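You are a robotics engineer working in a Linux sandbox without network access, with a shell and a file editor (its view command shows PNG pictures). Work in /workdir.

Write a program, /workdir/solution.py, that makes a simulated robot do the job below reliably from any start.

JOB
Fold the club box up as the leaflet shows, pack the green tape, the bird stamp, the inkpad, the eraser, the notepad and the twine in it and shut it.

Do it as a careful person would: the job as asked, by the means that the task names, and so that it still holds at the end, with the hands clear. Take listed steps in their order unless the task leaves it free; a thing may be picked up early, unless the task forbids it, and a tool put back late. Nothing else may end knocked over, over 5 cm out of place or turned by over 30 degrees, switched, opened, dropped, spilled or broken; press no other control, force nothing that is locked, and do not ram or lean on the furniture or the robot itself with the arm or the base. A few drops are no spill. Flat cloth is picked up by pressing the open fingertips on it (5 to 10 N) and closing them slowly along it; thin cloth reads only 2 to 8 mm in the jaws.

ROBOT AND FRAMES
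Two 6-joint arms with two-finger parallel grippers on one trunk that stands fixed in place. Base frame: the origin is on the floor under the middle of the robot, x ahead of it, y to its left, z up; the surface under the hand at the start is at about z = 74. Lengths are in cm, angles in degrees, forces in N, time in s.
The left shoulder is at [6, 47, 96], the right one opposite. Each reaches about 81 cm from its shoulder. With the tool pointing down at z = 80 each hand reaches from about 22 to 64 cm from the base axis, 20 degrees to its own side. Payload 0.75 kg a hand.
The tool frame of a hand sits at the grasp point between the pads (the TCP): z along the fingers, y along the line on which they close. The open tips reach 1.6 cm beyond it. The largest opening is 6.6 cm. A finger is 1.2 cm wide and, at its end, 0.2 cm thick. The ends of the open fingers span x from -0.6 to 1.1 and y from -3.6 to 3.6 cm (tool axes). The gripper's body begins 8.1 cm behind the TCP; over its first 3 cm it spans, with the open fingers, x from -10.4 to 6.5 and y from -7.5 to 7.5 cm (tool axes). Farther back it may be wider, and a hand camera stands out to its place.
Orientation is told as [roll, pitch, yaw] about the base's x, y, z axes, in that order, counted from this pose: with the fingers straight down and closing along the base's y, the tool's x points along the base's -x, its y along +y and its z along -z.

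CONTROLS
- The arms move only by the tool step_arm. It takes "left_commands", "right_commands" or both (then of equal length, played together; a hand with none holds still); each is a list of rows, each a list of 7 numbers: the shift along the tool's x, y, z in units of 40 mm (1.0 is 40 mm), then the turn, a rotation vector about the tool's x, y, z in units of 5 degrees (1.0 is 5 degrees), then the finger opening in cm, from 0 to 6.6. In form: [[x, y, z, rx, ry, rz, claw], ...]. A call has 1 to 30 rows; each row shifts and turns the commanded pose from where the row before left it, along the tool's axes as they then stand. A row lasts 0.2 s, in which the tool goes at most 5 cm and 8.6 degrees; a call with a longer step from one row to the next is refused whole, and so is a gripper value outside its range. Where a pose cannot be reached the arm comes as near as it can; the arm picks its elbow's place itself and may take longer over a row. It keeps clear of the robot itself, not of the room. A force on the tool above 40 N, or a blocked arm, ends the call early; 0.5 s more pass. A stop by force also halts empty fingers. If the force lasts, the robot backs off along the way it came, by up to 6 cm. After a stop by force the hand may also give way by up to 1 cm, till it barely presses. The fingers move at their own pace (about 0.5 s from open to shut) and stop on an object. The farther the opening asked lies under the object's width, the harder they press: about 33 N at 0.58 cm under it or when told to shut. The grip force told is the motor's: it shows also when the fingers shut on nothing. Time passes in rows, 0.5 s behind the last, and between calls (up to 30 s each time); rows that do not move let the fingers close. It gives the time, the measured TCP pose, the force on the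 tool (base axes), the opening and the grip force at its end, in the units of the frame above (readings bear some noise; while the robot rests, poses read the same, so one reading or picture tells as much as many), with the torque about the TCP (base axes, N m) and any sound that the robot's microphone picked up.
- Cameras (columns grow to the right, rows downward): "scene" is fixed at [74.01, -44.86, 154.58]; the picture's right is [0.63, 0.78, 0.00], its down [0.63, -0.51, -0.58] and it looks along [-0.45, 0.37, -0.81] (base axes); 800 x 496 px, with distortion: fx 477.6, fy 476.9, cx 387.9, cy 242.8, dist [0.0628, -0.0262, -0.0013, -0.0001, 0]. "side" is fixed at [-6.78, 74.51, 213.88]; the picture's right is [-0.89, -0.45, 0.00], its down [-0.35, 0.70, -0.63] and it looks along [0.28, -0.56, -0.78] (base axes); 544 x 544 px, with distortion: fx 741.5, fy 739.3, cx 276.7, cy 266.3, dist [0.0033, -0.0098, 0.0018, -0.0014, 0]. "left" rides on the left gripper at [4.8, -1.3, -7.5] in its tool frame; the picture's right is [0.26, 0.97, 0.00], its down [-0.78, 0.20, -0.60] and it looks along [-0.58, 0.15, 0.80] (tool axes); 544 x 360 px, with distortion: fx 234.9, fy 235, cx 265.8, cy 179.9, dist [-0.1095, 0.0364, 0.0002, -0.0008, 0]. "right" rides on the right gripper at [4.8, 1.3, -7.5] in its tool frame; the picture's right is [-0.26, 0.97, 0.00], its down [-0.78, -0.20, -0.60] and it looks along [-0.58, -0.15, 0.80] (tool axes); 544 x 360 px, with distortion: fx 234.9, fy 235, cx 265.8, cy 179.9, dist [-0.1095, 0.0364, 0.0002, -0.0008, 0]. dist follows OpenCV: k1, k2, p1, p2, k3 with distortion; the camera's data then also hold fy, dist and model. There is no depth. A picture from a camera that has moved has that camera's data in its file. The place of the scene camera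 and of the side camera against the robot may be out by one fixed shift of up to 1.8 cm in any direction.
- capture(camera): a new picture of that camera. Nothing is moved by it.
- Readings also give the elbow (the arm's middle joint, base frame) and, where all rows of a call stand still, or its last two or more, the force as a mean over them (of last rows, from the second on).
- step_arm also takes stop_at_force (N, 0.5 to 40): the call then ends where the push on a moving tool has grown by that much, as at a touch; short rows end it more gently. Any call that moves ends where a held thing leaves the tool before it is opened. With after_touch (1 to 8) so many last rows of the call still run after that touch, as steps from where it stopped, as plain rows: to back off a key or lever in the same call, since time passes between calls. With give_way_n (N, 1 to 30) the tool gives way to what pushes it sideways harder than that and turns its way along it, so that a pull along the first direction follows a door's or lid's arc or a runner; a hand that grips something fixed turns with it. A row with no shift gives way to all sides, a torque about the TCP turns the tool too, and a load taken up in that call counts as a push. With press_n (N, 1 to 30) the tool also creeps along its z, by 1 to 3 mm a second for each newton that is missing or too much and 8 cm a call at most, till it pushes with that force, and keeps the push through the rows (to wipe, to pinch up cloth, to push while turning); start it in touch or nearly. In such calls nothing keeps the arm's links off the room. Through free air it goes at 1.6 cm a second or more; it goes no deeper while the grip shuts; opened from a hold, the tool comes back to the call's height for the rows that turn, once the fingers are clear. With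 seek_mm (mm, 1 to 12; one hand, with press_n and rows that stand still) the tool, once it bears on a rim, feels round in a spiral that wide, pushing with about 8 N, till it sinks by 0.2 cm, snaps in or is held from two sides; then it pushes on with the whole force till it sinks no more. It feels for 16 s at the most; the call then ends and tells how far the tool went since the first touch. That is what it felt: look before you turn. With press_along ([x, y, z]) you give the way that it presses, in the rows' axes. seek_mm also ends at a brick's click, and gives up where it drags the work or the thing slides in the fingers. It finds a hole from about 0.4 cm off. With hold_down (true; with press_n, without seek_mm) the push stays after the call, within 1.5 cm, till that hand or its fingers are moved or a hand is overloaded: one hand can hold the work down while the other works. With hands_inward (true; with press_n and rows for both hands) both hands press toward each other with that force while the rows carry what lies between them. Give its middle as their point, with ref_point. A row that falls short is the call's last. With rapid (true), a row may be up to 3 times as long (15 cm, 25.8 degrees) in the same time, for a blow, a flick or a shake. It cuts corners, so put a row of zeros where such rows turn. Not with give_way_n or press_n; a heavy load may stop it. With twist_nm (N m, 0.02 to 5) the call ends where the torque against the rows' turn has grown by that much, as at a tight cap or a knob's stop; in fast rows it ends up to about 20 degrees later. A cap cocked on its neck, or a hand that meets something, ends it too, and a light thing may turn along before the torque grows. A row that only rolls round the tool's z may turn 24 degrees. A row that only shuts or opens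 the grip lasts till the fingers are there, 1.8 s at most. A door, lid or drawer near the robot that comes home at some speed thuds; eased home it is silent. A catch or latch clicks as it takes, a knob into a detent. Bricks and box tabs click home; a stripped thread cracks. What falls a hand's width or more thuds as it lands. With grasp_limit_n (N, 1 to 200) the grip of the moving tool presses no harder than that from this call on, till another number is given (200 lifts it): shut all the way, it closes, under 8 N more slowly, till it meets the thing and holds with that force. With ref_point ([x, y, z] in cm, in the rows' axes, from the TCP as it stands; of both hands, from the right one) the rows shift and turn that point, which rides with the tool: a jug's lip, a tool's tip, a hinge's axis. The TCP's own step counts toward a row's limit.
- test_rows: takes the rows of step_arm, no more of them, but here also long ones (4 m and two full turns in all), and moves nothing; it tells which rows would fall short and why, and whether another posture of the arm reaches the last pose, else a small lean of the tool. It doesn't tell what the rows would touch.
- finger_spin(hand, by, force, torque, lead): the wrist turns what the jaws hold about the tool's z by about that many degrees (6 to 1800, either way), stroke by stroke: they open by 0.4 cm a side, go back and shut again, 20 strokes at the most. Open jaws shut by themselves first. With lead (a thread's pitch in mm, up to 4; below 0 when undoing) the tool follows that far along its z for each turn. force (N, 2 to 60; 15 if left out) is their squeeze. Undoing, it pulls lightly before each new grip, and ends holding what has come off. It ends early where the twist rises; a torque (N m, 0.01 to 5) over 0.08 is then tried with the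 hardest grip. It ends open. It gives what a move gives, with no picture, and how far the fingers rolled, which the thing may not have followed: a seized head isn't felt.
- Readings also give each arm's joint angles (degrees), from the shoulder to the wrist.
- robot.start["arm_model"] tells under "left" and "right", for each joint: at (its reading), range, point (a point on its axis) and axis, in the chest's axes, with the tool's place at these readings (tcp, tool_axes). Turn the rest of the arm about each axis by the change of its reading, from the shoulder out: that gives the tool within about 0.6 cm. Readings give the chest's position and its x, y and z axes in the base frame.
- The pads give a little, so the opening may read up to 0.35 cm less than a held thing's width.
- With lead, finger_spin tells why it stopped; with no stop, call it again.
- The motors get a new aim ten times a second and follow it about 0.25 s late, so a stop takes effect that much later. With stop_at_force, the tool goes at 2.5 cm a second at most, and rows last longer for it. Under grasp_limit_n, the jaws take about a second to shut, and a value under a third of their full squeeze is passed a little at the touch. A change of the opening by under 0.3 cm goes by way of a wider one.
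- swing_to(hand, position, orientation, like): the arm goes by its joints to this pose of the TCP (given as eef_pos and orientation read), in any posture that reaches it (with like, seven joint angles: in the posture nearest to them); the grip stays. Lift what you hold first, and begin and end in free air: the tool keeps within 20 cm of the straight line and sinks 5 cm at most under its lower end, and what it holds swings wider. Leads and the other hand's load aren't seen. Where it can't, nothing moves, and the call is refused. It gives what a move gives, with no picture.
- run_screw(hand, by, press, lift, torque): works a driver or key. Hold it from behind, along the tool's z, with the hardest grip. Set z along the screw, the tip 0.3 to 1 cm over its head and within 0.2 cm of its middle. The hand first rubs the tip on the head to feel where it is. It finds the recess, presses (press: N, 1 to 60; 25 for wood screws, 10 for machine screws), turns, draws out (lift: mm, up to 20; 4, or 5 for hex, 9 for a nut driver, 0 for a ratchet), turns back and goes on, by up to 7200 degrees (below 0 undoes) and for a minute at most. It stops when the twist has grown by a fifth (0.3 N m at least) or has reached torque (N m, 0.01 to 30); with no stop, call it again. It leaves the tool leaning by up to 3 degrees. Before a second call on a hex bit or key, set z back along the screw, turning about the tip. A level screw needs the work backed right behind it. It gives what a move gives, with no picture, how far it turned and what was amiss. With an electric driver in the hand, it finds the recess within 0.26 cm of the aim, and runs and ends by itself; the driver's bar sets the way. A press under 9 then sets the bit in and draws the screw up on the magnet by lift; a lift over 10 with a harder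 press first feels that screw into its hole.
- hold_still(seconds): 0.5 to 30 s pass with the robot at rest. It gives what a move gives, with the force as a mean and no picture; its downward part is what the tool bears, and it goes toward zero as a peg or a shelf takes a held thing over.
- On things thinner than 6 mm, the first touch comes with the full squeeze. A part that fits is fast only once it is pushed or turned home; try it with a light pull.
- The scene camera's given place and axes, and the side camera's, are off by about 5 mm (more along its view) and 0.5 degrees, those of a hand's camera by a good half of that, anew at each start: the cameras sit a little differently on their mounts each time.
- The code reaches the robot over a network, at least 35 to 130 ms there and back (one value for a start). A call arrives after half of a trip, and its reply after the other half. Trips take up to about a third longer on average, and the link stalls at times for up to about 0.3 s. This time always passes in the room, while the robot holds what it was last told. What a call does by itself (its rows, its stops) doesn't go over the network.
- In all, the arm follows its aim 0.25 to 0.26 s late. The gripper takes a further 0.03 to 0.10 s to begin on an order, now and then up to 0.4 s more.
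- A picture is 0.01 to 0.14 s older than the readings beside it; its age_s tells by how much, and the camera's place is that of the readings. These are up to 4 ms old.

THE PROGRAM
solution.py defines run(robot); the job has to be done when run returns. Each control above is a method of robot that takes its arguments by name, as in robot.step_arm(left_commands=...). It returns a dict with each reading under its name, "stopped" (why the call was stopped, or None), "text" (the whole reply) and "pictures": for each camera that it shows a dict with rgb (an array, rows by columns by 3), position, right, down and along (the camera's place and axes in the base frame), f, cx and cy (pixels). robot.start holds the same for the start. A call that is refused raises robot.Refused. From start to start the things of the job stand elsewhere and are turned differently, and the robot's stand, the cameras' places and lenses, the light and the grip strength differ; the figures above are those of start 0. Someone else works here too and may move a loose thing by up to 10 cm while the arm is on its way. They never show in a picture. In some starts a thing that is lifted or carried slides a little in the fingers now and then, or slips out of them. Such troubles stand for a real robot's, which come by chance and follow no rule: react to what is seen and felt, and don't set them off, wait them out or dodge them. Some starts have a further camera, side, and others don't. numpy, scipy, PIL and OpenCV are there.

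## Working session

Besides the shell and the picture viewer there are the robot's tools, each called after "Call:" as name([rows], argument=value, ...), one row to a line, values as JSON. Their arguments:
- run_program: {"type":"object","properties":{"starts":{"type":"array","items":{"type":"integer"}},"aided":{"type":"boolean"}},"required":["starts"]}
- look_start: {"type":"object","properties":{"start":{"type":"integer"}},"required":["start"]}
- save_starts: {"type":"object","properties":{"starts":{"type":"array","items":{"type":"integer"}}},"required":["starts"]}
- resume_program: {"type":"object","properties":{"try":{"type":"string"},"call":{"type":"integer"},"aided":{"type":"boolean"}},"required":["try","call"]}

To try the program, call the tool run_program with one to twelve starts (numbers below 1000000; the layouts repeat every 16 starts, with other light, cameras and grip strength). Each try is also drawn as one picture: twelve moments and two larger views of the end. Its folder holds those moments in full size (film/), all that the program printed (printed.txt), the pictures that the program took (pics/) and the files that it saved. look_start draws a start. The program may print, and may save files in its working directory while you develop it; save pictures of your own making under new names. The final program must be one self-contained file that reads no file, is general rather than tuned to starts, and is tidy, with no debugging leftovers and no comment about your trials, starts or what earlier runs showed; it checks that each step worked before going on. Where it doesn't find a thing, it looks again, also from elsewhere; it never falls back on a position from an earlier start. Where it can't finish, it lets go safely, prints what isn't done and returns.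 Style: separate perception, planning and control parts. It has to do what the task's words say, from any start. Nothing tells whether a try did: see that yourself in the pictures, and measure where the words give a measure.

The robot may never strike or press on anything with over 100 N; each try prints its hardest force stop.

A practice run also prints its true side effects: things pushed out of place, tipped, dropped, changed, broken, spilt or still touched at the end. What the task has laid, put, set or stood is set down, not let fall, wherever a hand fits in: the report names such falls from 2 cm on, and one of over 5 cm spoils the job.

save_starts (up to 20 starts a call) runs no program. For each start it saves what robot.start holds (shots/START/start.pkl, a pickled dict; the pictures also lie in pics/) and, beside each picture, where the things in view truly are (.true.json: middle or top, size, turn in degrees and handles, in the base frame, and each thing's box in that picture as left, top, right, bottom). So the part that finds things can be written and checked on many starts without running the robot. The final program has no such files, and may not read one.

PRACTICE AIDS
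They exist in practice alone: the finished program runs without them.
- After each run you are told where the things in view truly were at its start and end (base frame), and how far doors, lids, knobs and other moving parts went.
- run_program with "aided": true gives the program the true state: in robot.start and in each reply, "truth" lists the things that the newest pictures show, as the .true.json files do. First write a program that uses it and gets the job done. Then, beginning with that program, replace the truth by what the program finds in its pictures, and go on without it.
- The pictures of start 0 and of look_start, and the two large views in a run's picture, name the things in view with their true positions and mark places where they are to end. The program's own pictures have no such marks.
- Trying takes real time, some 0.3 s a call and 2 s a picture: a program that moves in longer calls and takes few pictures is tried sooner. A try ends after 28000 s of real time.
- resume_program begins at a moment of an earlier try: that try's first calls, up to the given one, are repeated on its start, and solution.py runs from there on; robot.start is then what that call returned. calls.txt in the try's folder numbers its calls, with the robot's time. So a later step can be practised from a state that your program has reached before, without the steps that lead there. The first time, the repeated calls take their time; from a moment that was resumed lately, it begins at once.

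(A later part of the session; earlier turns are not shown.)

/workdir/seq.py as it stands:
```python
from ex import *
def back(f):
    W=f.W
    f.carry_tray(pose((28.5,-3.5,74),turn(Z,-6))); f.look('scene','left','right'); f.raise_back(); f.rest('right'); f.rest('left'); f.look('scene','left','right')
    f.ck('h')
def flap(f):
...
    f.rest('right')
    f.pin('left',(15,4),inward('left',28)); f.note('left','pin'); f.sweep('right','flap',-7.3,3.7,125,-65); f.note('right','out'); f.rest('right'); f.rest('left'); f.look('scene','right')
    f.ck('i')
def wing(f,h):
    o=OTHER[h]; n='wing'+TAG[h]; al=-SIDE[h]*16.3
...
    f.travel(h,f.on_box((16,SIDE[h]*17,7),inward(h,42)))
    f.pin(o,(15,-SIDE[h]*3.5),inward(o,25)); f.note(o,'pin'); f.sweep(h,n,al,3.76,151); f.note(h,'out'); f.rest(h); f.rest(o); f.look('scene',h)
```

```bash
cd /workdir && ls && wc -l lib/*.py seq.py util.py && cat lib/geo.py lib/card.py
```

```text
__pycache__
cal.pk
dev0.py
lib
pics
runs
seq.py
shots
show.py
solution.py
start0
t1.py
t10.py
t11.py
t12.py
t13.py
t2.py
t3.py
t4.py
t5.py
t6.py
t7.py
t8.py
t9.py
util.py
v
   97 lib/card.py
   93 lib/dev.py
   49 lib/ex.py
  312 lib/fold.py
   72 lib/geo.py
   44 lib/kin.py
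  213 lib/motion.py
   75 lib/shape.py
  165 lib/vision.py
  175 lib/world.py
   15 seq.py
   27 util.py
 1337 total
import numpy as np
import cv2
from scipy.spatial.transform import Rotation as Rot

# ---------------------------------------------------------------------------------------------
# Geometry
# ---------------------------------------------------------------------------------------------
X, Y, Z = np.eye(3)
TOOL_DOWN = np.diag([-1.0, 1.0, -1.0])


def vec(*values):
    return np.array(values, float)


def unit(v):
    return v / np.linalg.norm(v)


def turn(axis, degrees):
    """Rotation matrix about an axis."""
    return cv2.Rodrigues(unit(np.asarray(axis, float)) * np.radians(degrees))[0]


def from_rotvec(degrees):
    return cv2.Rodrigues(np.radians(np.asarray(degrees, float)))[0]


def to_rotvec(R):
    return Rot.from_matrix(R).as_rotvec(degrees=True)


def pose(p=(0, 0, 0), R=None):
    T = np.eye(4)
    T[:3, 3] = p
    if R is not None:
        T[:3, :3] = R
    return T


def inverse(T):
    return pose(-T[:3, :3].T @ T[:3, 3], T[:3, :3].T)


def apply(T, points):
    return np.asarray(points, float) @ T[:3, :3].T + T[:3, 3]


def about(point, axis, degrees):
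    """Rigid turn about a line."""
    R = turn(axis, degrees)
    return pose(point - R @ point, R)


def blend(A, B, t):
    R = A[:3, :3] @ from_rotvec(t * to_rotvec(A[:3, :3].T @ B[:3, :3]))
    return pose((1 - t) * A[:3, 3] + t * B[:3, 3], R)


def gap(A, B):
    """Distance and angle between two poses."""
    return (np.linalg.norm(A[:3, 3] - B[:3, 3]),
            np.linalg.norm(to_rotvec(A[:3, :3].T @ B[:3, :3])))


def wrap(degrees):
    return (degrees + 180.0) % 360.0 - 180.0


def tool_pose(reading, hand):
    R = Rot.from_euler("xyz", reading[hand + "_orientation"], degrees=True).as_matrix()
    return pose(reading[hand + "_eef_pos"], R @ TOOL_DOWN)
from geo import *

# ---------------------------------------------------------------------------------------------
# The box: its blank in the box frame (x from the front wall to the lid, y to the left, z up)
# ---------------------------------------------------------------------------------------------
CARD = 0.15                       # thickness
HALF_X, HALF_Y = 5.67, 9.15       # the floor, to its creases
EAR_X, WALL, WALL_TOP, LID = 5.31, 4.5, 0.66, 10.28
WING_Y = 8.67


def mirrored(half):
    return half + [(x, -y) for x, y in reversed(half)]


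def make_panels():
    """name: (parent, point of the crease, axis of the fold, outline in the flat blank)."""
    x1, x2, x3, x4 = HALF_X + WALL, HALF_X + WALL + WALL_TOP, HALF_X + WALL + LID, 15.1
    panels = {
        "floor": (None, None, None, mirrored([(-HALF_X, HALF_Y), (-EAR_X, HALF_Y), (EAR_X, HALF_Y), (HALF_X, HALF_Y)])),
        "front": ("floor", (-HALF_X, 0), Y, mirrored([(-x1, 8.85), (-x1, HALF_Y), (-HALF_X, HALF_Y)])),
        "top": ("front", (-x1, 0), Y, mirrored([(-x2, 8.85), (-x1, 8.85)])),
        "inner": ("top", (-x2, 0), Y, mirrored([(-x4, 3.4), (-15.35, 3.5), (-15.35, 6.6), (-x4, 6.7), (-x4, 8.6), (-x2, 8.85)])),
        "back": ("floor", (HALF_X, 0), -Y, mirrored([(HALF_X, HALF_Y), (x1, HALF_Y), (x1, WING_Y)])),
        "lid": ("back", (x1, 0), -Y, mirrored([(x1, WING_Y), (10.5, WING_Y), (19.8, WING_Y), (x3, WING_Y), (x3, 8.25)])),
        "flap": ("lid", (x3, 0), -Y, mirrored([(x3, 8.25), (24.15, 7.1)])),
    }
    for s, tag in ((1, "+"), (-1, "-")):
        def sided(points):
            return [(x, s * y) for x, y in points]
        panels["side" + tag] = ("floor", (0, s * HALF_Y), s * X, sided(
            [(-EAR_X, HALF_Y), (-EAR_X, 9.42), (-EAR_X, 13.5), (-EAR_X, 13.68), (EAR_X, 13.68), (EAR_X, 13.5), (EAR_X, 9.42), (EAR_X, HALF_Y)]))
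        panels["front ear" + tag] = ("side" + tag, (-EAR_X, 0), Y, sided(
            [(-EAR_X, 9.42), (-11.13, 9.42), (-11.13, 12.55), (-9.05, 13.5), (-EAR_X, 13.5)]))
        panels["back ear" + tag] = ("side" + tag, (EAR_X, 0), -Y, sided(
            [(EAR_X, 9.42), (10.62, 9.42), (10.62, 12.5), (8.5, 13.5), (EAR_X, 13.5)]))
        panels["wing" + tag] = ("lid", (0, s * WING_Y), s * X, sided(
            [(10.5, WING_Y), (11.15, 10.02), (12.7, 11.35), (14.85, 12.43), (18.4, 12.43), (19.8, WING_Y)]))
    return panels


PANELS = make_panels()
NAMES = list(PANELS)
HINGES = NAMES[1:]
OUTLINES = {n: np.array([(x, y, CARD / 2) for x, y in p[3]]) for n, p in PANELS.items()}
SLOTS = [[(-5.17, s * 3.15), (-4.77, s * 3.15), (-4.77, s * 6.95), (-5.17, s * 6.95)] for s in (1, -1)]


def panel_frames(base, angles):
    """For each panel the transform that takes it from the flat blank to where it is."""
    frames = {"floor": base}
    for name in HINGES:
        parent, point, axis, _ = PANELS[name]
        frames[name] = frames[parent] @ about(vec(*point, CARD / 2), axis, angles.get(name, 0.0))
    return frames


def inside(outline, points):
    """Which of the points (x, y) lie inside the outline."""
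    a, b = outline[:, :2], np.roll(outline[:, :2], -1, 0)
    x, y = points[:, :1], points[:, 1:2]
    with np.errstate(divide="ignore", invalid="ignore"):
        crossing = ((a[:, 1] > y) != (b[:, 1] > y)) & (x < a[:, 0] + (y - a[:, 1]) * (b[:, 0] - a[:, 0]) / (b[:, 1] - a[:, 1]))
    return crossing.sum(1) % 2 == 1


def edge_samples(step=0.45):
    """Points along all edges: panel, point, outward normal, and the panel beyond a crease (or -1)."""
    rows = []
    loops = [(i, OUTLINES[n], 1) for i, n in enumerate(NAMES)]
    loops += [(0, np.array([(x, y, CARD / 2) for x, y in slot]), -1) for slot in SLOTS]
    for index, outline, sign in loops:
        for a, b in zip(outline, np.roll(outline, -1, 0)):
            length = np.linalg.norm(b - a)
            if length < 0.6:
                continue
            normal = np.cross(unit(b - a), Z)
            if inside(outline, ((a + b) / 2 + 0.02 * normal)[None])[0] == (sign > 0):
                normal = -normal
            count = max(1, int(length / step))
            for t in (np.arange(count) + 0.5) / count:
                point = a + t * (b - a)
                beyond = [j for j, n in enumerate(NAMES)
                          if sign > 0 and j != index and inside(OUTLINES[n], (point + 0.03 * normal)[None])[0]]
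                rows.append((index, point, normal, beyond[0] if beyond else -1))
    return [np.array(column) for column in zip(*rows)]


EDGE_PANEL, EDGE_POINT, EDGE_NORMAL, EDGE_BEYOND = edge_samples()


def carried_by(hinge):
    """Indices of the panels that turn with a crease."""
    return [NAMES.index(hinge)] + [i for n in HINGES if PANELS[n][0] == hinge for i in carried_by(n)]


CARRIED = {name: carried_by(name) for name in HINGES}
```

```bash
cd /workdir && cat lib/kin.py lib/motion.py lib/shape.py
```

```text
from geo import *


class Kinematics:
    """Forward and inverse kinematics of one arm, from the robot's own arm model."""
    MOVING = [0, 1, 3, 4, 5, 6]

    def __init__(self, model, chest):
        keep = self.MOVING
        self.at = np.array(model["at"])[keep]
        self.limits = np.array(model["range"])[keep]
        self.points = np.array(model["point"])[keep] + chest
        self.axes = np.array([unit(vec(*model["axis"][i])) for i in keep])
        u, _, vt = np.linalg.svd(np.array(model["tool_axes"]).T)
        self.tool = pose(np.array(model["tcp"]) + chest, u @ vt)
        self.shoulder = self.points[1]

    def forward(self, q):
        """The tool's pose, and the point and axis of each joint."""
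        T, points, axes = np.eye(4), [], []
        for point, axis, angle in zip(self.points, self.axes, q - self.at):
            points.append(apply(T, point))
            axes.append(T[:3, :3] @ axis)
            T = T @ about(point, axis, angle)
        return T @ self.tool, np.array(points), np.array(axes)

    def jacobian(self, q):
        """Shift (cm) and turn (degrees) of the tool per degree of each joint."""
        T, points, axes = self.forward(q)
        return T, np.vstack([np.radians(np.cross(axes, T[:3, 3] - points)).T, axes.T])

    def solve(self, target, q):
        """Joint angles for a pose, starting from q; None if it is out of reach."""
        q = np.array(q, float)
        weight = vec(1, 1, 1, 0.3, 0.3, 0.3)
        for _ in range(40):
            T, J = self.jacobian(q)
            error = weight * np.r_[target[:3, 3] - T[:3, 3], to_rotvec(target[:3, :3] @ T[:3, :3].T)]
            if np.linalg.norm(error) < 0.01:
                return q
            J = weight[:, None] * J
            step = J.T @ np.linalg.solve(J @ J.T + 1e-4 * np.eye(6), error)
            q = np.clip(q + step * min(1.0, 20.0 / np.abs(step).max()), *self.limits.T)
        return None
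import re
from world import *

# ---------------------------------------------------------------------------------------------
# Control
# ---------------------------------------------------------------------------------------------
OPEN, SHUT = 6.6, 0.0


class Trouble(Exception):
    """A step could not be done as planned."""


class Arm:
    """One arm's command, and how far each of its soft joints trails that command."""
    FRICTION = vec(0.18, 1.15, 0.55, 0.15, 0.35, 0.3)
    SAG = vec(-0.03, -0.5, 0.05, 0.3, -0.2, -0.1)
    STIFFNESS = vec(270, 530, 480, 140, 160, 30)      # N cm per degree
    push = load = None

    def __init__(self, hand, kinematics, reading):
        self.hand, self.kinematics = hand, kinematics
        self.grip = reading[hand + "_gripper_width"]
        self.lag = np.stack([self.SAG, self.FRICTION], 1)
        self.lag_covariance = np.array([np.diag([0.3, 0.25 * f]) ** 2 for f in self.FRICTION])
        self.read(reading)
        self.aim = self.q.copy()
        self.sense = np.zeros(6)
        self.command = self.q + self.SAG * [0, 0.6, 0, 0, 0, 0]

    def read(self, reading):
        rough = np.array(reading[self.hand + "_joint angles"])[Kinematics.MOVING]
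        exact = self.kinematics.solve(tool_pose(reading, self.hand), rough)
        self.q = rough if exact is None or np.abs(exact - rough).max() > 0.6 else exact
        self.width = reading[self.hand + "_gripper_width"]
        self.force = vec(*reading[self.hand + "_force"])

    def learn(self, before, settled):
        """Update the joints' sag and friction from a move through free air."""
        travel = np.abs(self.q - before)
        for i in range(6):
            self.lag_covariance[i, 0, 0] += (0.004 * travel.sum() * (0.2, 1, 1, 1.5, 1.5, 1)[i]) ** 2 + 0.01 ** 2
            if settled[i]:
                h, P = vec(1, self.sense[i]), self.lag_covariance[i]
                gain = P @ h / (h @ P @ h + 0.04 ** 2)
                self.lag[i] += gain * (self.command[i] - self.q[i] - h @ self.lag[i])
                self.lag_covariance[i] = P - np.outer(gain, h @ P)
        self.lag[:, 1] = np.clip(self.lag[:, 1], 0.4 * self.FRICTION, 1.8 * self.FRICTION)

    def commands(self, aims):
        """Joint commands that make the soft joints follow these aims, and the run since each reversal."""
        commands, sense, run = [], self.sense.copy(), np.zeros(6)
        last = self.aim + (0 if self.load is None else self.load)
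        for aim in aims:
            self.load = np.zeros(6)
            if self.push is not None:
                self.load = np.degrees(self.kinematics.jacobian(aim)[1][:3]).T @ self.push / self.STIFFNESS
            aim = aim + self.load
            step = aim - last
            new = np.where(np.abs(step) > 0.015, np.sign(step), sense)
            if not commands and np.abs((new - sense) * self.lag[:, 1]).max() > 0.2:
                commands.append(last + self.lag[:, 0] + 0.85 * new * self.lag[:, 1])
            run = np.where(new == sense, run, 0) + np.abs(step)
            sense, last = new, aim
            commands.append(aim + self.lag[:, 0] + sense * self.lag[:, 1])
        return commands, sense, run


class Mover:
    """Moves the fingertips along true poses, through step_arm."""
    ROW_SHIFT, ROW_TURN = 4.9, 8.4
    carrying = False
    POSTURE = {"left": (50, 25, 100, 0, 60, 0), "right": (30, 25, 100, 0, 60, 0)}

    def __init__(self, robot, world, reading):
        self.robot, self.world, self.reading = robot, world, reading
        self.arms = {h: Arm(h, world.kinematics[h], reading) for h in HANDS}

    def tip(self, hand):
        return self.world.tip(hand, self.arms[hand].q)

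    def aimed(self, hand):
        return self.world.tip(hand, self.arms[hand].aim)

    def joint_path(self, hand, poses):
        q, path = self.arms[hand].aim, []
        for target in poses:
            q = self.world.joints_for(hand, target, q)
            if q is None:
                raise Trouble(f"the {hand} hand cannot reach {np.round(target[:3, 3], 1)}")
            path.append(q)
        return path

    def line(self, hand, targets, speed=15.0, spin=38.0):
        """Poses along straight lines through the targets, one for each row (speed in cm/s, spin in deg/s)."""
        poses, last = [], self.aimed(hand)
        for target in targets:
            distance, angle = gap(last, target)
            count = max(1, int(np.ceil(max(distance / speed, angle / spin) / 0.2 - 1e-6)))
            poses += [blend(last, target, (i + 1) / count) for i in range(count)]
            last = target
        return poses

    def follow(self, paths, grips=None, free=False, **options):
        """Play joint paths, given for one hand or both, together."""
        grips = grips or {}
        plans = {}
        for hand, path in paths.items():
            arm = self.arms[hand]
            commands, sense, run = arm.commands(path)
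            plans[hand] = (commands, sense, run, arm.q.copy())
        length = max(len(plan[0]) for plan in plans.values())
        tracks = {h: [self.arms[h].command] + plan[0] + [plan[0][-1]] * (length - len(plan[0])) for h, plan in plans.items()}
        openings = {}
        for hand in paths:
            given = list(np.atleast_1d(grips.get(hand, self.arms[hand].grip)))
            lead = len(plans[hand][0]) - len(paths[hand]) if len(given) > 1 else 0
            openings[hand] = (given[:1] * lead + given + given[-1:] * length)[:length]
        self._play(tracks, openings, options)
        for hand, (commands, sense, run, before) in plans.items():
            arm = self.arms[hand]
            arm.command, arm.aim, arm.sense, arm.grip = commands[-1], paths[hand][-1], sense, openings[hand][-1]
            if free:
                arm.learn(before, (run > 0.1) & (np.abs(arm.q - before) > 0.08))
                arm.aim = arm.q.copy()

    def _rows(self, tracks, openings):
        """The rows for step_arm, and for each the step of the tracks that it belongs to."""
        poses = {h: [self.arms[h].kinematics.forward(q)[0] for q in track] for h, track in tracks.items()}
        rows, owners = {h: [] for h in tracks}, []
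        for i in range(len(next(iter(openings.values())))):
            gaps = np.array([gap(p[i], p[i + 1]) for p in poses.values()])
            parts = max(1, int(np.ceil((gaps / [self.ROW_SHIFT, self.ROW_TURN]).max())))
            owners += [i] * parts
            for hand, p in poses.items():
                for k in range(parts):
                    step = inverse(blend(p[i], p[i + 1], k / parts)) @ blend(p[i], p[i + 1], (k + 1) / parts)
                    rows[hand].append([*map(float, step[:3, 3] / 4), *map(float, to_rotvec(step[:3, :3]) / 5),
                                       float(np.clip(openings[hand][i], SHUT, OPEN))])
        return rows, owners

    def _play(self, tracks, openings, options, retries=3):
        """Send the rows. Card that merely slips from between open jaws does not end the move."""
        rows, owners = self._rows(tracks, openings)
        for first in range(0, len(owners), 30):
            reply = self.robot.step_arm(**{h + "_commands": r[first:first + 30] for h, r in rows.items()}, **options)
            self._take(reply)
            why = reply["stopped"] or next((key for key in reply if "out of reach" in key), None)
            if not why:
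                continue
            for hand in tracks:
                arm = self.arms[hand]
                arm.command, arm.aim, arm.sense, arm.load = arm.q.copy(), arm.q.copy(), np.zeros(6), None
            row = re.search(r"row (\d+)", why)
            if "left the tool" not in why or not retries or self.carrying:
                raise Trouble(why)
            step = owners[min(len(owners) - 1, first + (int(row.group(1)) - 1 if row else 0))]
            return self._play({h: [self.arms[h].q] + track[step + 1:] for h, track in tracks.items()},
                              {h: o[step:] for h, o in openings.items()}, options, retries - 1)

    def move(self, hand, targets, grip=None, speed=15.0, spin=38.0, free=False, **options):
        targets = [targets] if np.ndim(targets) == 2 else targets
        path = self.joint_path(hand, self.line(hand, targets, speed, spin))
        self.follow({hand: path}, None if grip is None else {hand: grip}, free, **options)

    def swing(self, hand, target, grip=None):
        """Move through free air along a straight line in joint space."""
        start = self.arms[hand].aim
        end = self.world.joints_for(hand, target, vec(*self.POSTURE[hand]))
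        if end is None:
            raise Trouble(f"the {hand} hand cannot reach {np.round(target[:3, 3], 1)}")
        distance, angle = gap(self.aimed(hand), target)
        count = int(max(distance / 3.5, angle / 7.5, np.abs(end - start).max() / 12)) + 2
        self.follow({hand: list(np.linspace(start, end, count)[1:])}, None if grip is None else {hand: grip}, True)

    def place(self, hand, targets, grip=None, speed=15.0, within=0.1):
        """Move through free air and correct till the fingertips are there."""
        self.move(hand, targets, grip, speed, free=True)
        target = targets if np.ndim(targets) == 2 else targets[-1]
        for _ in range(2):
            if gap(self.tip(hand), target)[0] > within:
                self.move(hand, target, free=True)

    def insist(self, hand, target, grip=None, within=0.15, force=22.0, speed=3.0):
        """Move against card, and aim beyond the pose by what the soft joints fall short."""
        beyond = target.copy()
        for _ in range(4):
            self.move(hand, beyond, grip, speed)
            short = target[:3, 3] - self.tip(hand)[:3, 3]
            if np.linalg.norm(short) < within or np.linalg.norm(self.arms[hand].force) > force:
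                break
            beyond[:3, 3] += short * min(1.0, 0.5 / np.linalg.norm(short))

    def press(self, hand, force, **options):
        """Push with this force from now on, through the give of the joints."""
        self.arms[hand].push = force
        self.follow({hand: [self.arms[hand].aim]}, **options)

    def wait(self, seconds):
        self._take(self.robot.hold_still(seconds=seconds))

    def _take(self, reading):
        self.reading = reading
        for arm in self.arms.values():
            arm.read(reading)

    def set_grip(self, hand, opening, **options):
        self.follow({hand: [self.arms[hand].aim] * 2}, {hand: opening}, **options)

    def picture(self, camera):
        picture = Picture(camera, self.robot.capture(camera=camera)["pictures"][camera])
        self.world.attach(picture, self.arms[camera].q if camera in HANDS else None)
        return picture
from card import *

# ---------------------------------------------------------------------------------------------
# The gripper's shape, in the tip frame (origin between the fingertips, z along the fingers)
# ---------------------------------------------------------------------------------------------
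FINGER_LENGTH = 7.0
BODY = [((-3.1, -7.5, -12.6), (2.9, 7.5, -9.6)), ((2.9, -3.0, -11.1), (5.9, 3.0, -9.0)),
        ((-11.2, -2.7, -15.6), (-3.1, 2.7, -11.1)), ((-3.5, -3.3, -23.0), (3.0, 3.3, -12.6))]


def block_points(low, high, step):
    axes = [np.linspace(a, b, int((b - a) / step) + 2) for a, b in zip(low, high)]
    points = np.stack(np.meshgrid(*axes), -1).reshape(-1, 3)
    return points[((points == low) | (points == high)).any(1)]


def finger_surface(step):
    """Points on the finger on the +y side when the jaws are shut."""
    rows = []
    for back in np.arange(0, FINGER_LENGTH, step):
        low, high = vec(-0.47 - 0.356 * back, 0.097 * back), vec(0.48 + 0.203 * back, min(0.28 + 0.426 * back, 2.7))
        rows.append(np.c_[block_points_2d(low, high, step * (1 + 0.4 * back)), ])
        rows[-1] = np.c_[rows[-1], np.full(len(rows[-1]), -back)]
    return np.vstack(rows)


def block_points_2d(low, high, step):
    axes = [np.linspace(a, b, int((b - a) / step) + 2) for a, b in zip(low, high)]
    points = np.stack(np.meshgrid(*axes), -1).reshape(-1, 2)
    return points[((points == low) | (points == high)).any(1)]


FINGER = finger_surface(0.1)
CARRIAGE = block_points((-2.9, 0.3, -9.6), (2.3, 2.7, -FINGER_LENGTH), 0.8)
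BODY_POINTS = np.vstack([block_points(low, high, 0.9) for low, high in BODY])


def finger_points(opening, side, points=FINGER):
    return (points + [0, opening / 2, 0]) * [1, side, 1]


def hand_points(opening):
    finger = np.vstack([FINGER[::5], CARRIAGE])
    return np.vstack([finger_points(opening, 1, finger), finger_points(opening, -1, finger), BODY_POINTS])


def outline_distance(outline, points):
    """How far points (x, y) lie outside an outline."""
    a = outline[:, :2]
    d = np.roll(a, -1, 0) - a
    offset = points[:, None, :2] - a
    t = np.clip((offset * d).sum(2) / ((d * d).sum(1) + 1e-9), 0, 1)
    return np.linalg.norm(offset - t[..., None] * d, axis=2).min(1) * ~inside(outline, points)


def panel_distance(name, frame, points):
    local = apply(inverse(frame), points)
    return np.hypot(outline_distance(OUTLINES[name], local), np.maximum(np.abs(local[:, 2] - CARD / 2) - CARD / 2, 0))


def crease_frame(name):
    """A crease in the flat blank: x out along its panel, z up; folding turns x toward z."""
    _, point, axis, _ = PANELS[name]
    out = np.cross(Z, axis)
    return pose(vec(*point, CARD / 2), np.stack([out, np.cross(Z, out), Z], 1))


def pushed_angle(name, points, near):
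    """The angle to which points, given in the frame of the parent panel, push a panel from behind."""
    crease = crease_frame(name)
    x, y, z = apply(inverse(crease), points).T
    radius = np.hypot(x, z)
    angle = near + wrap(np.degrees(np.arctan2(z, x) + np.arcsin(np.minimum(CARD / 2 / radius, 1))) - near)
    touching = inside(OUTLINES[name], apply(crease, np.c_[radius, y, 0 * y]))
    return angle[touching].max() if touching.any() else -np.inf
```

```bash
cd /workdir && cat lib/fold.py seq.py
```

```text
from motion import *
from shape import *

SIDE = {"left": 1, "right": -1}
TAG = {"left": "+", "right": "-"}
OTHER = {"left": "right", "right": "left"}
SET_SHARE = 0.6                   # the share of a held fold that stays in a crease


def aim(lean, azimuth, yaw):
    """Tool axes: turned by yaw about the vertical, then leant so that they point toward azimuth."""
    a = np.radians(azimuth)
    return turn([np.sin(a), -np.cos(a), 0], lean) @ turn(Z, yaw) @ TOOL_DOWN


def inward(hand, lean, yaw=0.0):
    """Tool axes that lean out to the hand's own side."""
    return aim(lean, -90 * SIDE[hand], yaw)


def by_finger(point, R, opening, side):
    """The pose that puts the tip of the finger on this side of the tool's y at a point."""
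    return pose(point, R) @ pose((0, -side * opening / 2, 0))


def axes(x, z):
    return np.stack([x, np.cross(z, x), z], 1)


def flat_grasp(point, heading, facing):
    """A pose that pinches the flat blank: fingers pointing along heading, tool y up (facing 1) or down."""
    along = turn(Z, heading) @ X
    return pose((*point, CARD / 2), axes(np.cross(facing * Z, along), along))


def set_angle(held):
    """The angle at which a crease comes to rest after it has been held at another."""
    return 0.635 * (held - 12)


def polar(radius, degrees):
    return vec(radius * np.cos(np.radians(degrees)), 0, radius * np.sin(np.radians(degrees)))


def steps(first, last, size):
    return np.linspace(first, last, int(np.ceil(abs(last - first) / size)) + 1)


class Folder:
    """The hand movements that fold the box."""
    WORK_POSE = pose((35.5, -6.0, TABLE), turn(Z, 3))
    REST = {"left": pose((32, 20, TABLE + 14), aim(25, -70, -60)), "right": pose((33, -32, TABLE + 14), aim(20, 70, 55))}

    def __init__(self, world, mover):
        self.world, self.mover = world, mover

    def on_box(self, point, R):
        return self.world.box @ pose(point, R)

    def note(self, *what):
        pass

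    def travel(self, hand, target, grip=None, height=7.0):
        """Up, across and down to a pose."""
        start = self.mover.aimed(hand)
        if grip is not None and grip < self.mover.arms[hand].grip - 1:
            self.mover.set_grip(hand, grip)
        level = max(TABLE + height, min(start[2, 3], target[2, 3]))
        way = [pose((*T[:2, 3], max(level, T[2, 3])), T[:3, :3]) for T in (start, target)]
        self.mover.place(hand, [T for T, end in zip(way, (start, target)) if T[2, 3] > end[2, 3] + 0.2] + [target], grip)

    def rest(self, hand):
        self.mover.arms[hand].push = None
        start = self.mover.aimed(hand)
        if start[2, 3] < TABLE + 8:
            self.mover.move(hand, pose((*start[:2, 3], TABLE + 8), start[:3, :3]), free=True)
        self.mover.swing(hand, self.REST[hand], OPEN)

    def pin(self, hand, point, R, force=16.0, opening=SHUT):
        """Hold the card down on the table with the fingertips."""
        lowest = apply(pose(R=R), hand_points(opening))[:, 2].min()
        at = self.on_box((*point, CARD - lowest), R)
        self.travel(hand, pose(0.8 * Z) @ at, opening)
        self.mover.move(hand, at, speed=3)
        self.mover.press(hand, -force * Z)

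    def slide(self, hand, target, point=(2.0, 0.0)):
        """Slide the box to a pose, by pressing on its floor with both fingertips."""
        start = self.world.box
        change = to_rotvec(target[:3, :3] @ start[:3, :3].T)[2]
        R = start[:3, :3].T @ aim(12, -55 * SIDE[hand], -55 * SIDE[hand] - change / 2)
        self.pin(hand, point, R, 9.0, OPEN)
        held = inverse(start) @ self.mover.aimed(hand)
        self.mover.move(hand, target @ held, speed=5, spin=20)
        moved = self.mover.tip(hand) @ inverse(held)
        self.world.x[:2], self.world.x[5] = moved[:2, 3], self.world.x[5] + change
        self.mover.arms[hand].push = None
        self.mover.move(hand, pose(6 * Z) @ self.mover.aimed(hand), free=True)
        self.world.loosen(0.6, 3.0)

    def pinch_up(self, hand, name, along, width, lean=0.0, squeeze=11.0, force=22.0, tilt=16.0):
        """Start a flat flap: one fingertip holds its parent down while the other lifts its edge."""
        mover, arm = self.mover, self.mover.arms[hand]
        crease = self.world.frames()[PANELS[name][0]] @ crease_frame(name) @ pose((0, along, 0))
        inner = -1 if crease[:3, 0] @ vec(-0.3, 1, 0) > 0 else 1

        def at(degrees, opening, x, lift=0.0):
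            R = turn(-Y, degrees) @ turn(X, -toward * lean) @ turn(Z, 90 * inner) @ TOOL_DOWN
            return crease @ by_finger((x, 0, CARD / 2 + lift + 0.4 * np.sin(np.radians(lean))), R, opening, inner)
        toward = np.sign(crease[:3, 1] @ (self.world.kinematics[hand].shoulder - crease[:3, 3]))
        x = width + 0.35 - OPEN
        self.travel(hand, at(-2.2, OPEN, x, 0.8), OPEN)
        mover.move(hand, at(-2.2, OPEN, x), speed=3)
        mover.press(hand, -force * Z)
        self.note(hand, "pressed")
        mover.follow({hand: [arm.aim] * 5}, {hand: SHUT}, grasp_limit_n=squeeze)
        self.note(hand, "squeezed")
        opening = arm.width
        x = apply(inverse(crease) @ mover.tip(hand), (0, inner * opening / 2, 0))[0]
        mover.move(hand, [at(a, opening - 0.15 * (a / 17) ** 2, x) for a in steps(0, tilt, 2.4)], spin=12)
        mover.wait(1.5)
        self.note(hand, "lifted")
        held = arm.width > opening - 0.5
        arm.push = None
        mover.move(hand, at(tilt, arm.width, x, 0.5))
        mover.move(hand, at(0, OPEN, x, 5), OPEN, free=True, grasp_limit_n=200)
        return held

    def pushed(self, hand, name, sides=(1, -1)):
        """The angle to which the fingers now push a panel, by the arm's readings."""
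        arm = self.mover.arms[hand]
        T = inverse(self.world.frames()[PANELS[name][0]]) @ self.mover.tip(hand)
        return max(pushed_angle(name, apply(T, finger_points(arm.width, side)), 100) for side in sides)

    def sweep(self, hand, name, along, width, goal, skew=0.0, lean=42.0, opening=4.0):
        """Slip a finger under a started flap, fold it right over and hold it there.

        With a skew, the finger comes in from the flap's end, which then lies at along."""
        mover, radius = self.mover, width - 0.55
        crease = self.world.frames()[PANELS[name][0]] @ crease_frame(name) @ pose((0, along, 0))
        outward = turn(Z, skew) @ X
        R = crease[:3, :3] @ turn(Z, skew + 180) @ aim(lean, 0, 90 * SIDE[hand])

        def at(degrees, out=0.0, lift=0.0):
            inset = np.sin(np.radians(skew)) * np.interp(degrees, (5, 40), (0.55, 1.6))
            point = polar(radius, degrees) - inset * Y + out * outward + lift * Z
            return by_finger(apply(crease, point), R, opening, SIDE[hand])
        self.travel(hand, at(2, 1.7, 0.7), opening)
        mover.move(hand, [at(2, 1.25), at(2.4, 0.1)], speed=3)
        self.note(hand, "under")
        mover.move(hand, [at(a) for a in steps(2, goal, 9)[1:]], speed=4)
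        more = np.clip(goal - self.pushed(hand, name), 0, 6)
        self.note(hand, "over", self.pushed(hand, name))
        mover.move(hand, at(goal + more), speed=3)
        mover.wait(5)
        self.note(hand, "held", self.pushed(hand, name))
        mover.move(hand, [at(a) for a in steps(goal, 0.5 * goal, 12)[1:]] + [at(0.4 * goal, 2.0, 2.5)], speed=6)
        self.world.expect(name, set_angle(goal), 6)

    def fold_ear(self, hand, end, goal=149.0, radius=3.5, height=2.3):
        """Pinch an ear from above, turn it right in about its crease, hold it and bring it back to square."""
        mover, s = self.mover, SIDE[hand]
        name = ("front ear" if end < 0 else "back ear") + TAG[hand]
        angles = self.world.angles
        grasp = pose((end * (EAR_X + radius), s * (HALF_Y + height), CARD / 2), axes(-end * X, -s * Y))

        def at(degrees, back=0.0):
            return panel_frames(self.world.box, {**angles, name: degrees})[name] @ grasp @ pose((0, 0, -back))
        first = angles[name]
        self.travel(hand, at(first, 3.5), 3.0, 9)
        mover.place(hand, at(first), speed=6)
        mover.set_grip(hand, SHUT)
        self.note(hand, "pinched")
        for part in np.array_split(steps(first, goal, 7.5)[1:], 3):
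            mover.move(hand, [at(a) for a in part])
            self.note(hand, "turned", part[-1])
        mover.wait(5)
        self.note(hand, "held")
        mover.move(hand, [at(a) for a in steps(goal, SET_SHARE * goal, 7.5)[1:]])
        mover.set_grip(hand, 2.0)
        self.note(hand, "opened")
        mover.move(hand, at(SET_SHARE * goal, 5), free=True)
        self.world.expect(name, SET_SHARE * goal, 6)

    def play(self, hand, keys, speed, **options):
        """Move through poses, each with its finger opening."""
        poses, openings, last = [], [], (self.mover.aimed(hand), self.mover.arms[hand].grip)
        for target, opening in keys:
            distance, angle = gap(last[0], target)
            count = int(np.ceil(max(distance / speed, angle / 35, abs(opening - last[1]) / 6, 0.01) / 0.2))
            for t in np.arange(1, count + 1) / count:
                poses.append(blend(last[0], target, t))
                openings.append(last[1] + t * (opening - last[1]))
            last = target, opening
        self.mover.follow({hand: self.mover.joint_path(hand, poses)}, {hand: openings}, **options)

    def pin_floor(self, hand, x=0.0, force=16.0):
        self.pin(hand, (x, 2.2 * SIDE[hand]), inward(hand, 28), force)

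    def on_side(self, hand, x, height=2.3):
        """The pose that pinches the hand's own side wall from above."""
        s = SIDE[hand]
        return self.world.frames()["side" + TAG[hand]] @ pose((x, s * (HALF_Y + height), CARD / 2), axes(-X, -s * Y))

    def pinch(self, hand, grasp, opening=3.0, back=3.5):
        self.travel(hand, grasp @ pose((0, 0, -back)), opening, 9)
        self.mover.place(hand, grasp, speed=6)
        self.mover.set_grip(hand, SHUT)
        self.note(hand, "pinched")

    def let_go(self, hand, opening=2.0, back=5.0):
        self.mover.set_grip(hand, opening)
        self.mover.move(hand, self.mover.aimed(hand) @ pose((0, 0, -back)), free=True)

    def on_panel(self, name, grasp, box=None, **angles):
        """Where a pose, given in the flat blank, is carried by its panel."""
        return self.world.frames_at(self.world.box if box is None else box, {**self.world.angles, **angles})[name] @ grasp

    def raise_front(self, tip=33.0):
        """Tip the box up by a back ear, pinch the inner wall at its end, turn the front wall up and start its top."""
        mover, box = self.mover, self.world.box
        ear = flat_grasp((EAR_X + 3.4, HALF_Y + 2.2), -113, 1)
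        wall = flat_grasp((-13.5, 7.4), -95, -1)
        boxes = [box @ about(vec(0, -HALF_Y - 0.2, 0), X, a) for a in steps(0, tip, 6)]

        def fold(*keys):
            for first, last in zip(keys, keys[1:]):
                count = int(abs(sum(last) - sum(first)) / 6) + 2
                way = [dict(zip(("front", "top", "inner"), key)) for key in np.linspace(first, last, count)[1:]]
                mover.move("left", [self.on_panel("inner", wall, **angles) for angles in way])
                for name, angle in way[-1].items():
                    self.world.expect(name, angle, 7)
                self.note("left", *last)
        self.pinch("right", self.on_panel("back ear+", ear))
        mover.move("right", [self.on_panel("back ear+", ear, b) for b in boxes], spin=20)
        self.world.put(boxes[-1])
        self.note("right", "tipped")
        self.pinch("left", self.on_panel("inner", wall), 5.0, 4.5)
        fold((0, 0, 0), (45, 10, 10), (96, 12, 8), (96, 35, 3), (92, 62, 0))
        mover.wait(5)
        self.note("left", "held")
        fold((92, 62, 0), (52, 30, 0))
        self.let_go("left", 3.0, 6.0)
        self.note("left", "out")
        mover.move("right", [self.on_panel("back ear+", ear, b) for b in boxes[::-1]], spin=20)
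        self.world.put(box)
        self.let_go("right")
        self.note("right", "down")

    def roll_over(self, along=-5.0, lean=14):
        """Push the inner wall over the front ears and down, then press the double wall shut between the jaws."""
        def at(front, top, inner, off=0.0):
            heading = front + top + inner
            radius = np.interp(heading, (200, 245), (3.3, 3.9))
            frame = panel_frames(np.eye(4), {"front": front, "top": top, "inner": inner})["inner"]
            point = apply(frame, (-HALF_X - WALL - WALL_TOP - radius, along, -off))
            point += (-0.3 * max(0, np.sin(np.radians(heading))), 0, 0.47 * np.sin(np.radians(lean)))
            opening = np.interp(heading, (120, 165), (0, 1)) * max(0, point[0] + 6.6)
            R = turn(-Y, np.interp(heading, (100, 160), (7, 0))) @ inward("right", lean, 90)
            return self.world.box @ by_finger(point, R, opening, -1), opening
        first = [self.world.angles[name] for name in ("front", "top", "inner")]
        self.pin("left", (8.5, 1.0), inward("left", 30), 18)
        self.travel("right", at(*first, 1.8)[0], SHUT, 12)
        self.play("right", [at(*first, 0.6), at(66, 42, 4, 0.3)], 4)
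        for key in ((80, 58, 8), (84, 78, 12), (86, 88, 25), (87, 92, 40), (88, 94, 52), (89, 94, 62)):
            self.play("right", [at(*key)], 3)
            self.note("right", *key)
        self.mover.insist("right", *at(89, 94, 62), force=16)
        self.note("right", "low")

    def tray_grasp(self, tipped, lean):
        """The right hand's pinch on the right side wall, with the tray tipped back about the back wall's crease."""
        point = apply(about(vec(HALF_X, 0, CARD / 2), Y, tipped), (1.3, -HALF_Y - 0.05, 3.2))
        return self.on_box(point, turn(Y, lean) @ TOOL_DOWN)

    def carry_tray(self, target):
        """Slide the box along the table by its right side wall."""
        self.pinch("right", self.tray_grasp(0, -8))
        self.world.put(target)
        self.mover.move("right", self.tray_grasp(0, -8), speed=6, spin=15)
        self.world.loosen(0.4, 3.0)
        self.note("right", "carried")

    def raise_back(self):
        """Fold the back wall square to the floor, by standing the tray on it. The tray stays tipped back."""
        def at(tipped):
            return self.tray_grasp(tipped, np.interp(tipped, (0, 92), (-8, 42)))
        self.pin("left", (12.5, 4.0), inward("left", 28), 20)
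        self.world.lying = "back"
        for part in np.array_split(steps(0, 94, 6)[1:], 3):
            self.mover.move("right", [at(a) for a in part], speed=4)
            self.world.expect("back", part[-1], 5)
            self.note("right", "tipped", part[-1])
        self.mover.wait(5)
        self.mover.move("right", [at(a) for a in steps(94, 46, 8)[1:]], speed=4)
        self.world.expect("back", 46, 7)
        self.note("right", "back")
        self.let_go("right", 3.0)
        self.note("right", "let go")

    def set_down(self):
        """Tip the tray forward onto its floor again."""
        first = self.world.angles["back"]

        def at(tipped):
            return self.tray_grasp(tipped, tipped * 0.6 - 8)
        self.pinch("right", at(first))
        self.mover.move("right", [at(a) for a in steps(first, 0, 6)[1:]], speed=4)
        self.world.lying = "floor"
        self.world.expect("back", first, 8)
        self.note("right", "down")
        self.let_go("right")
from ex import *
def back(f):
    W=f.W
    f.carry_tray(pose((28.5,-3.5,74),turn(Z,-6))); f.look('scene','left','right'); f.raise_back(); f.rest('right'); f.rest('left'); f.look('scene','left','right')
    f.ck('h')
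def flap(f):
    f.pinch_up('right','flap',-4.5,3.7,12); f.note('right','up'); f.look('right')
    f.rest('right')
    f.pin('left',(15,4),inward('left',28)); f.note('left','pin'); f.sweep('right','flap',-7.3,3.7,125,-65); f.note('right','out'); f.rest('right'); f.rest('left'); f.look('scene','right')
    f.ck('i')
def wing(f,h):
    o=OTHER[h]; n='wing'+TAG[h]; al=-SIDE[h]*16.3
    f.pinch_up(h,n,al,3.76,16); f.note(h,'up'); f.look(h)
    f.travel(h,f.on_box((16,SIDE[h]*17,7),inward(h,42)))
    f.pin(o,(15,-SIDE[h]*3.5),inward(o,25)); f.note(o,'pin'); f.sweep(h,n,al,3.76,151); f.note(h,'out'); f.rest(h); f.rest(o); f.look('scene',h)
```

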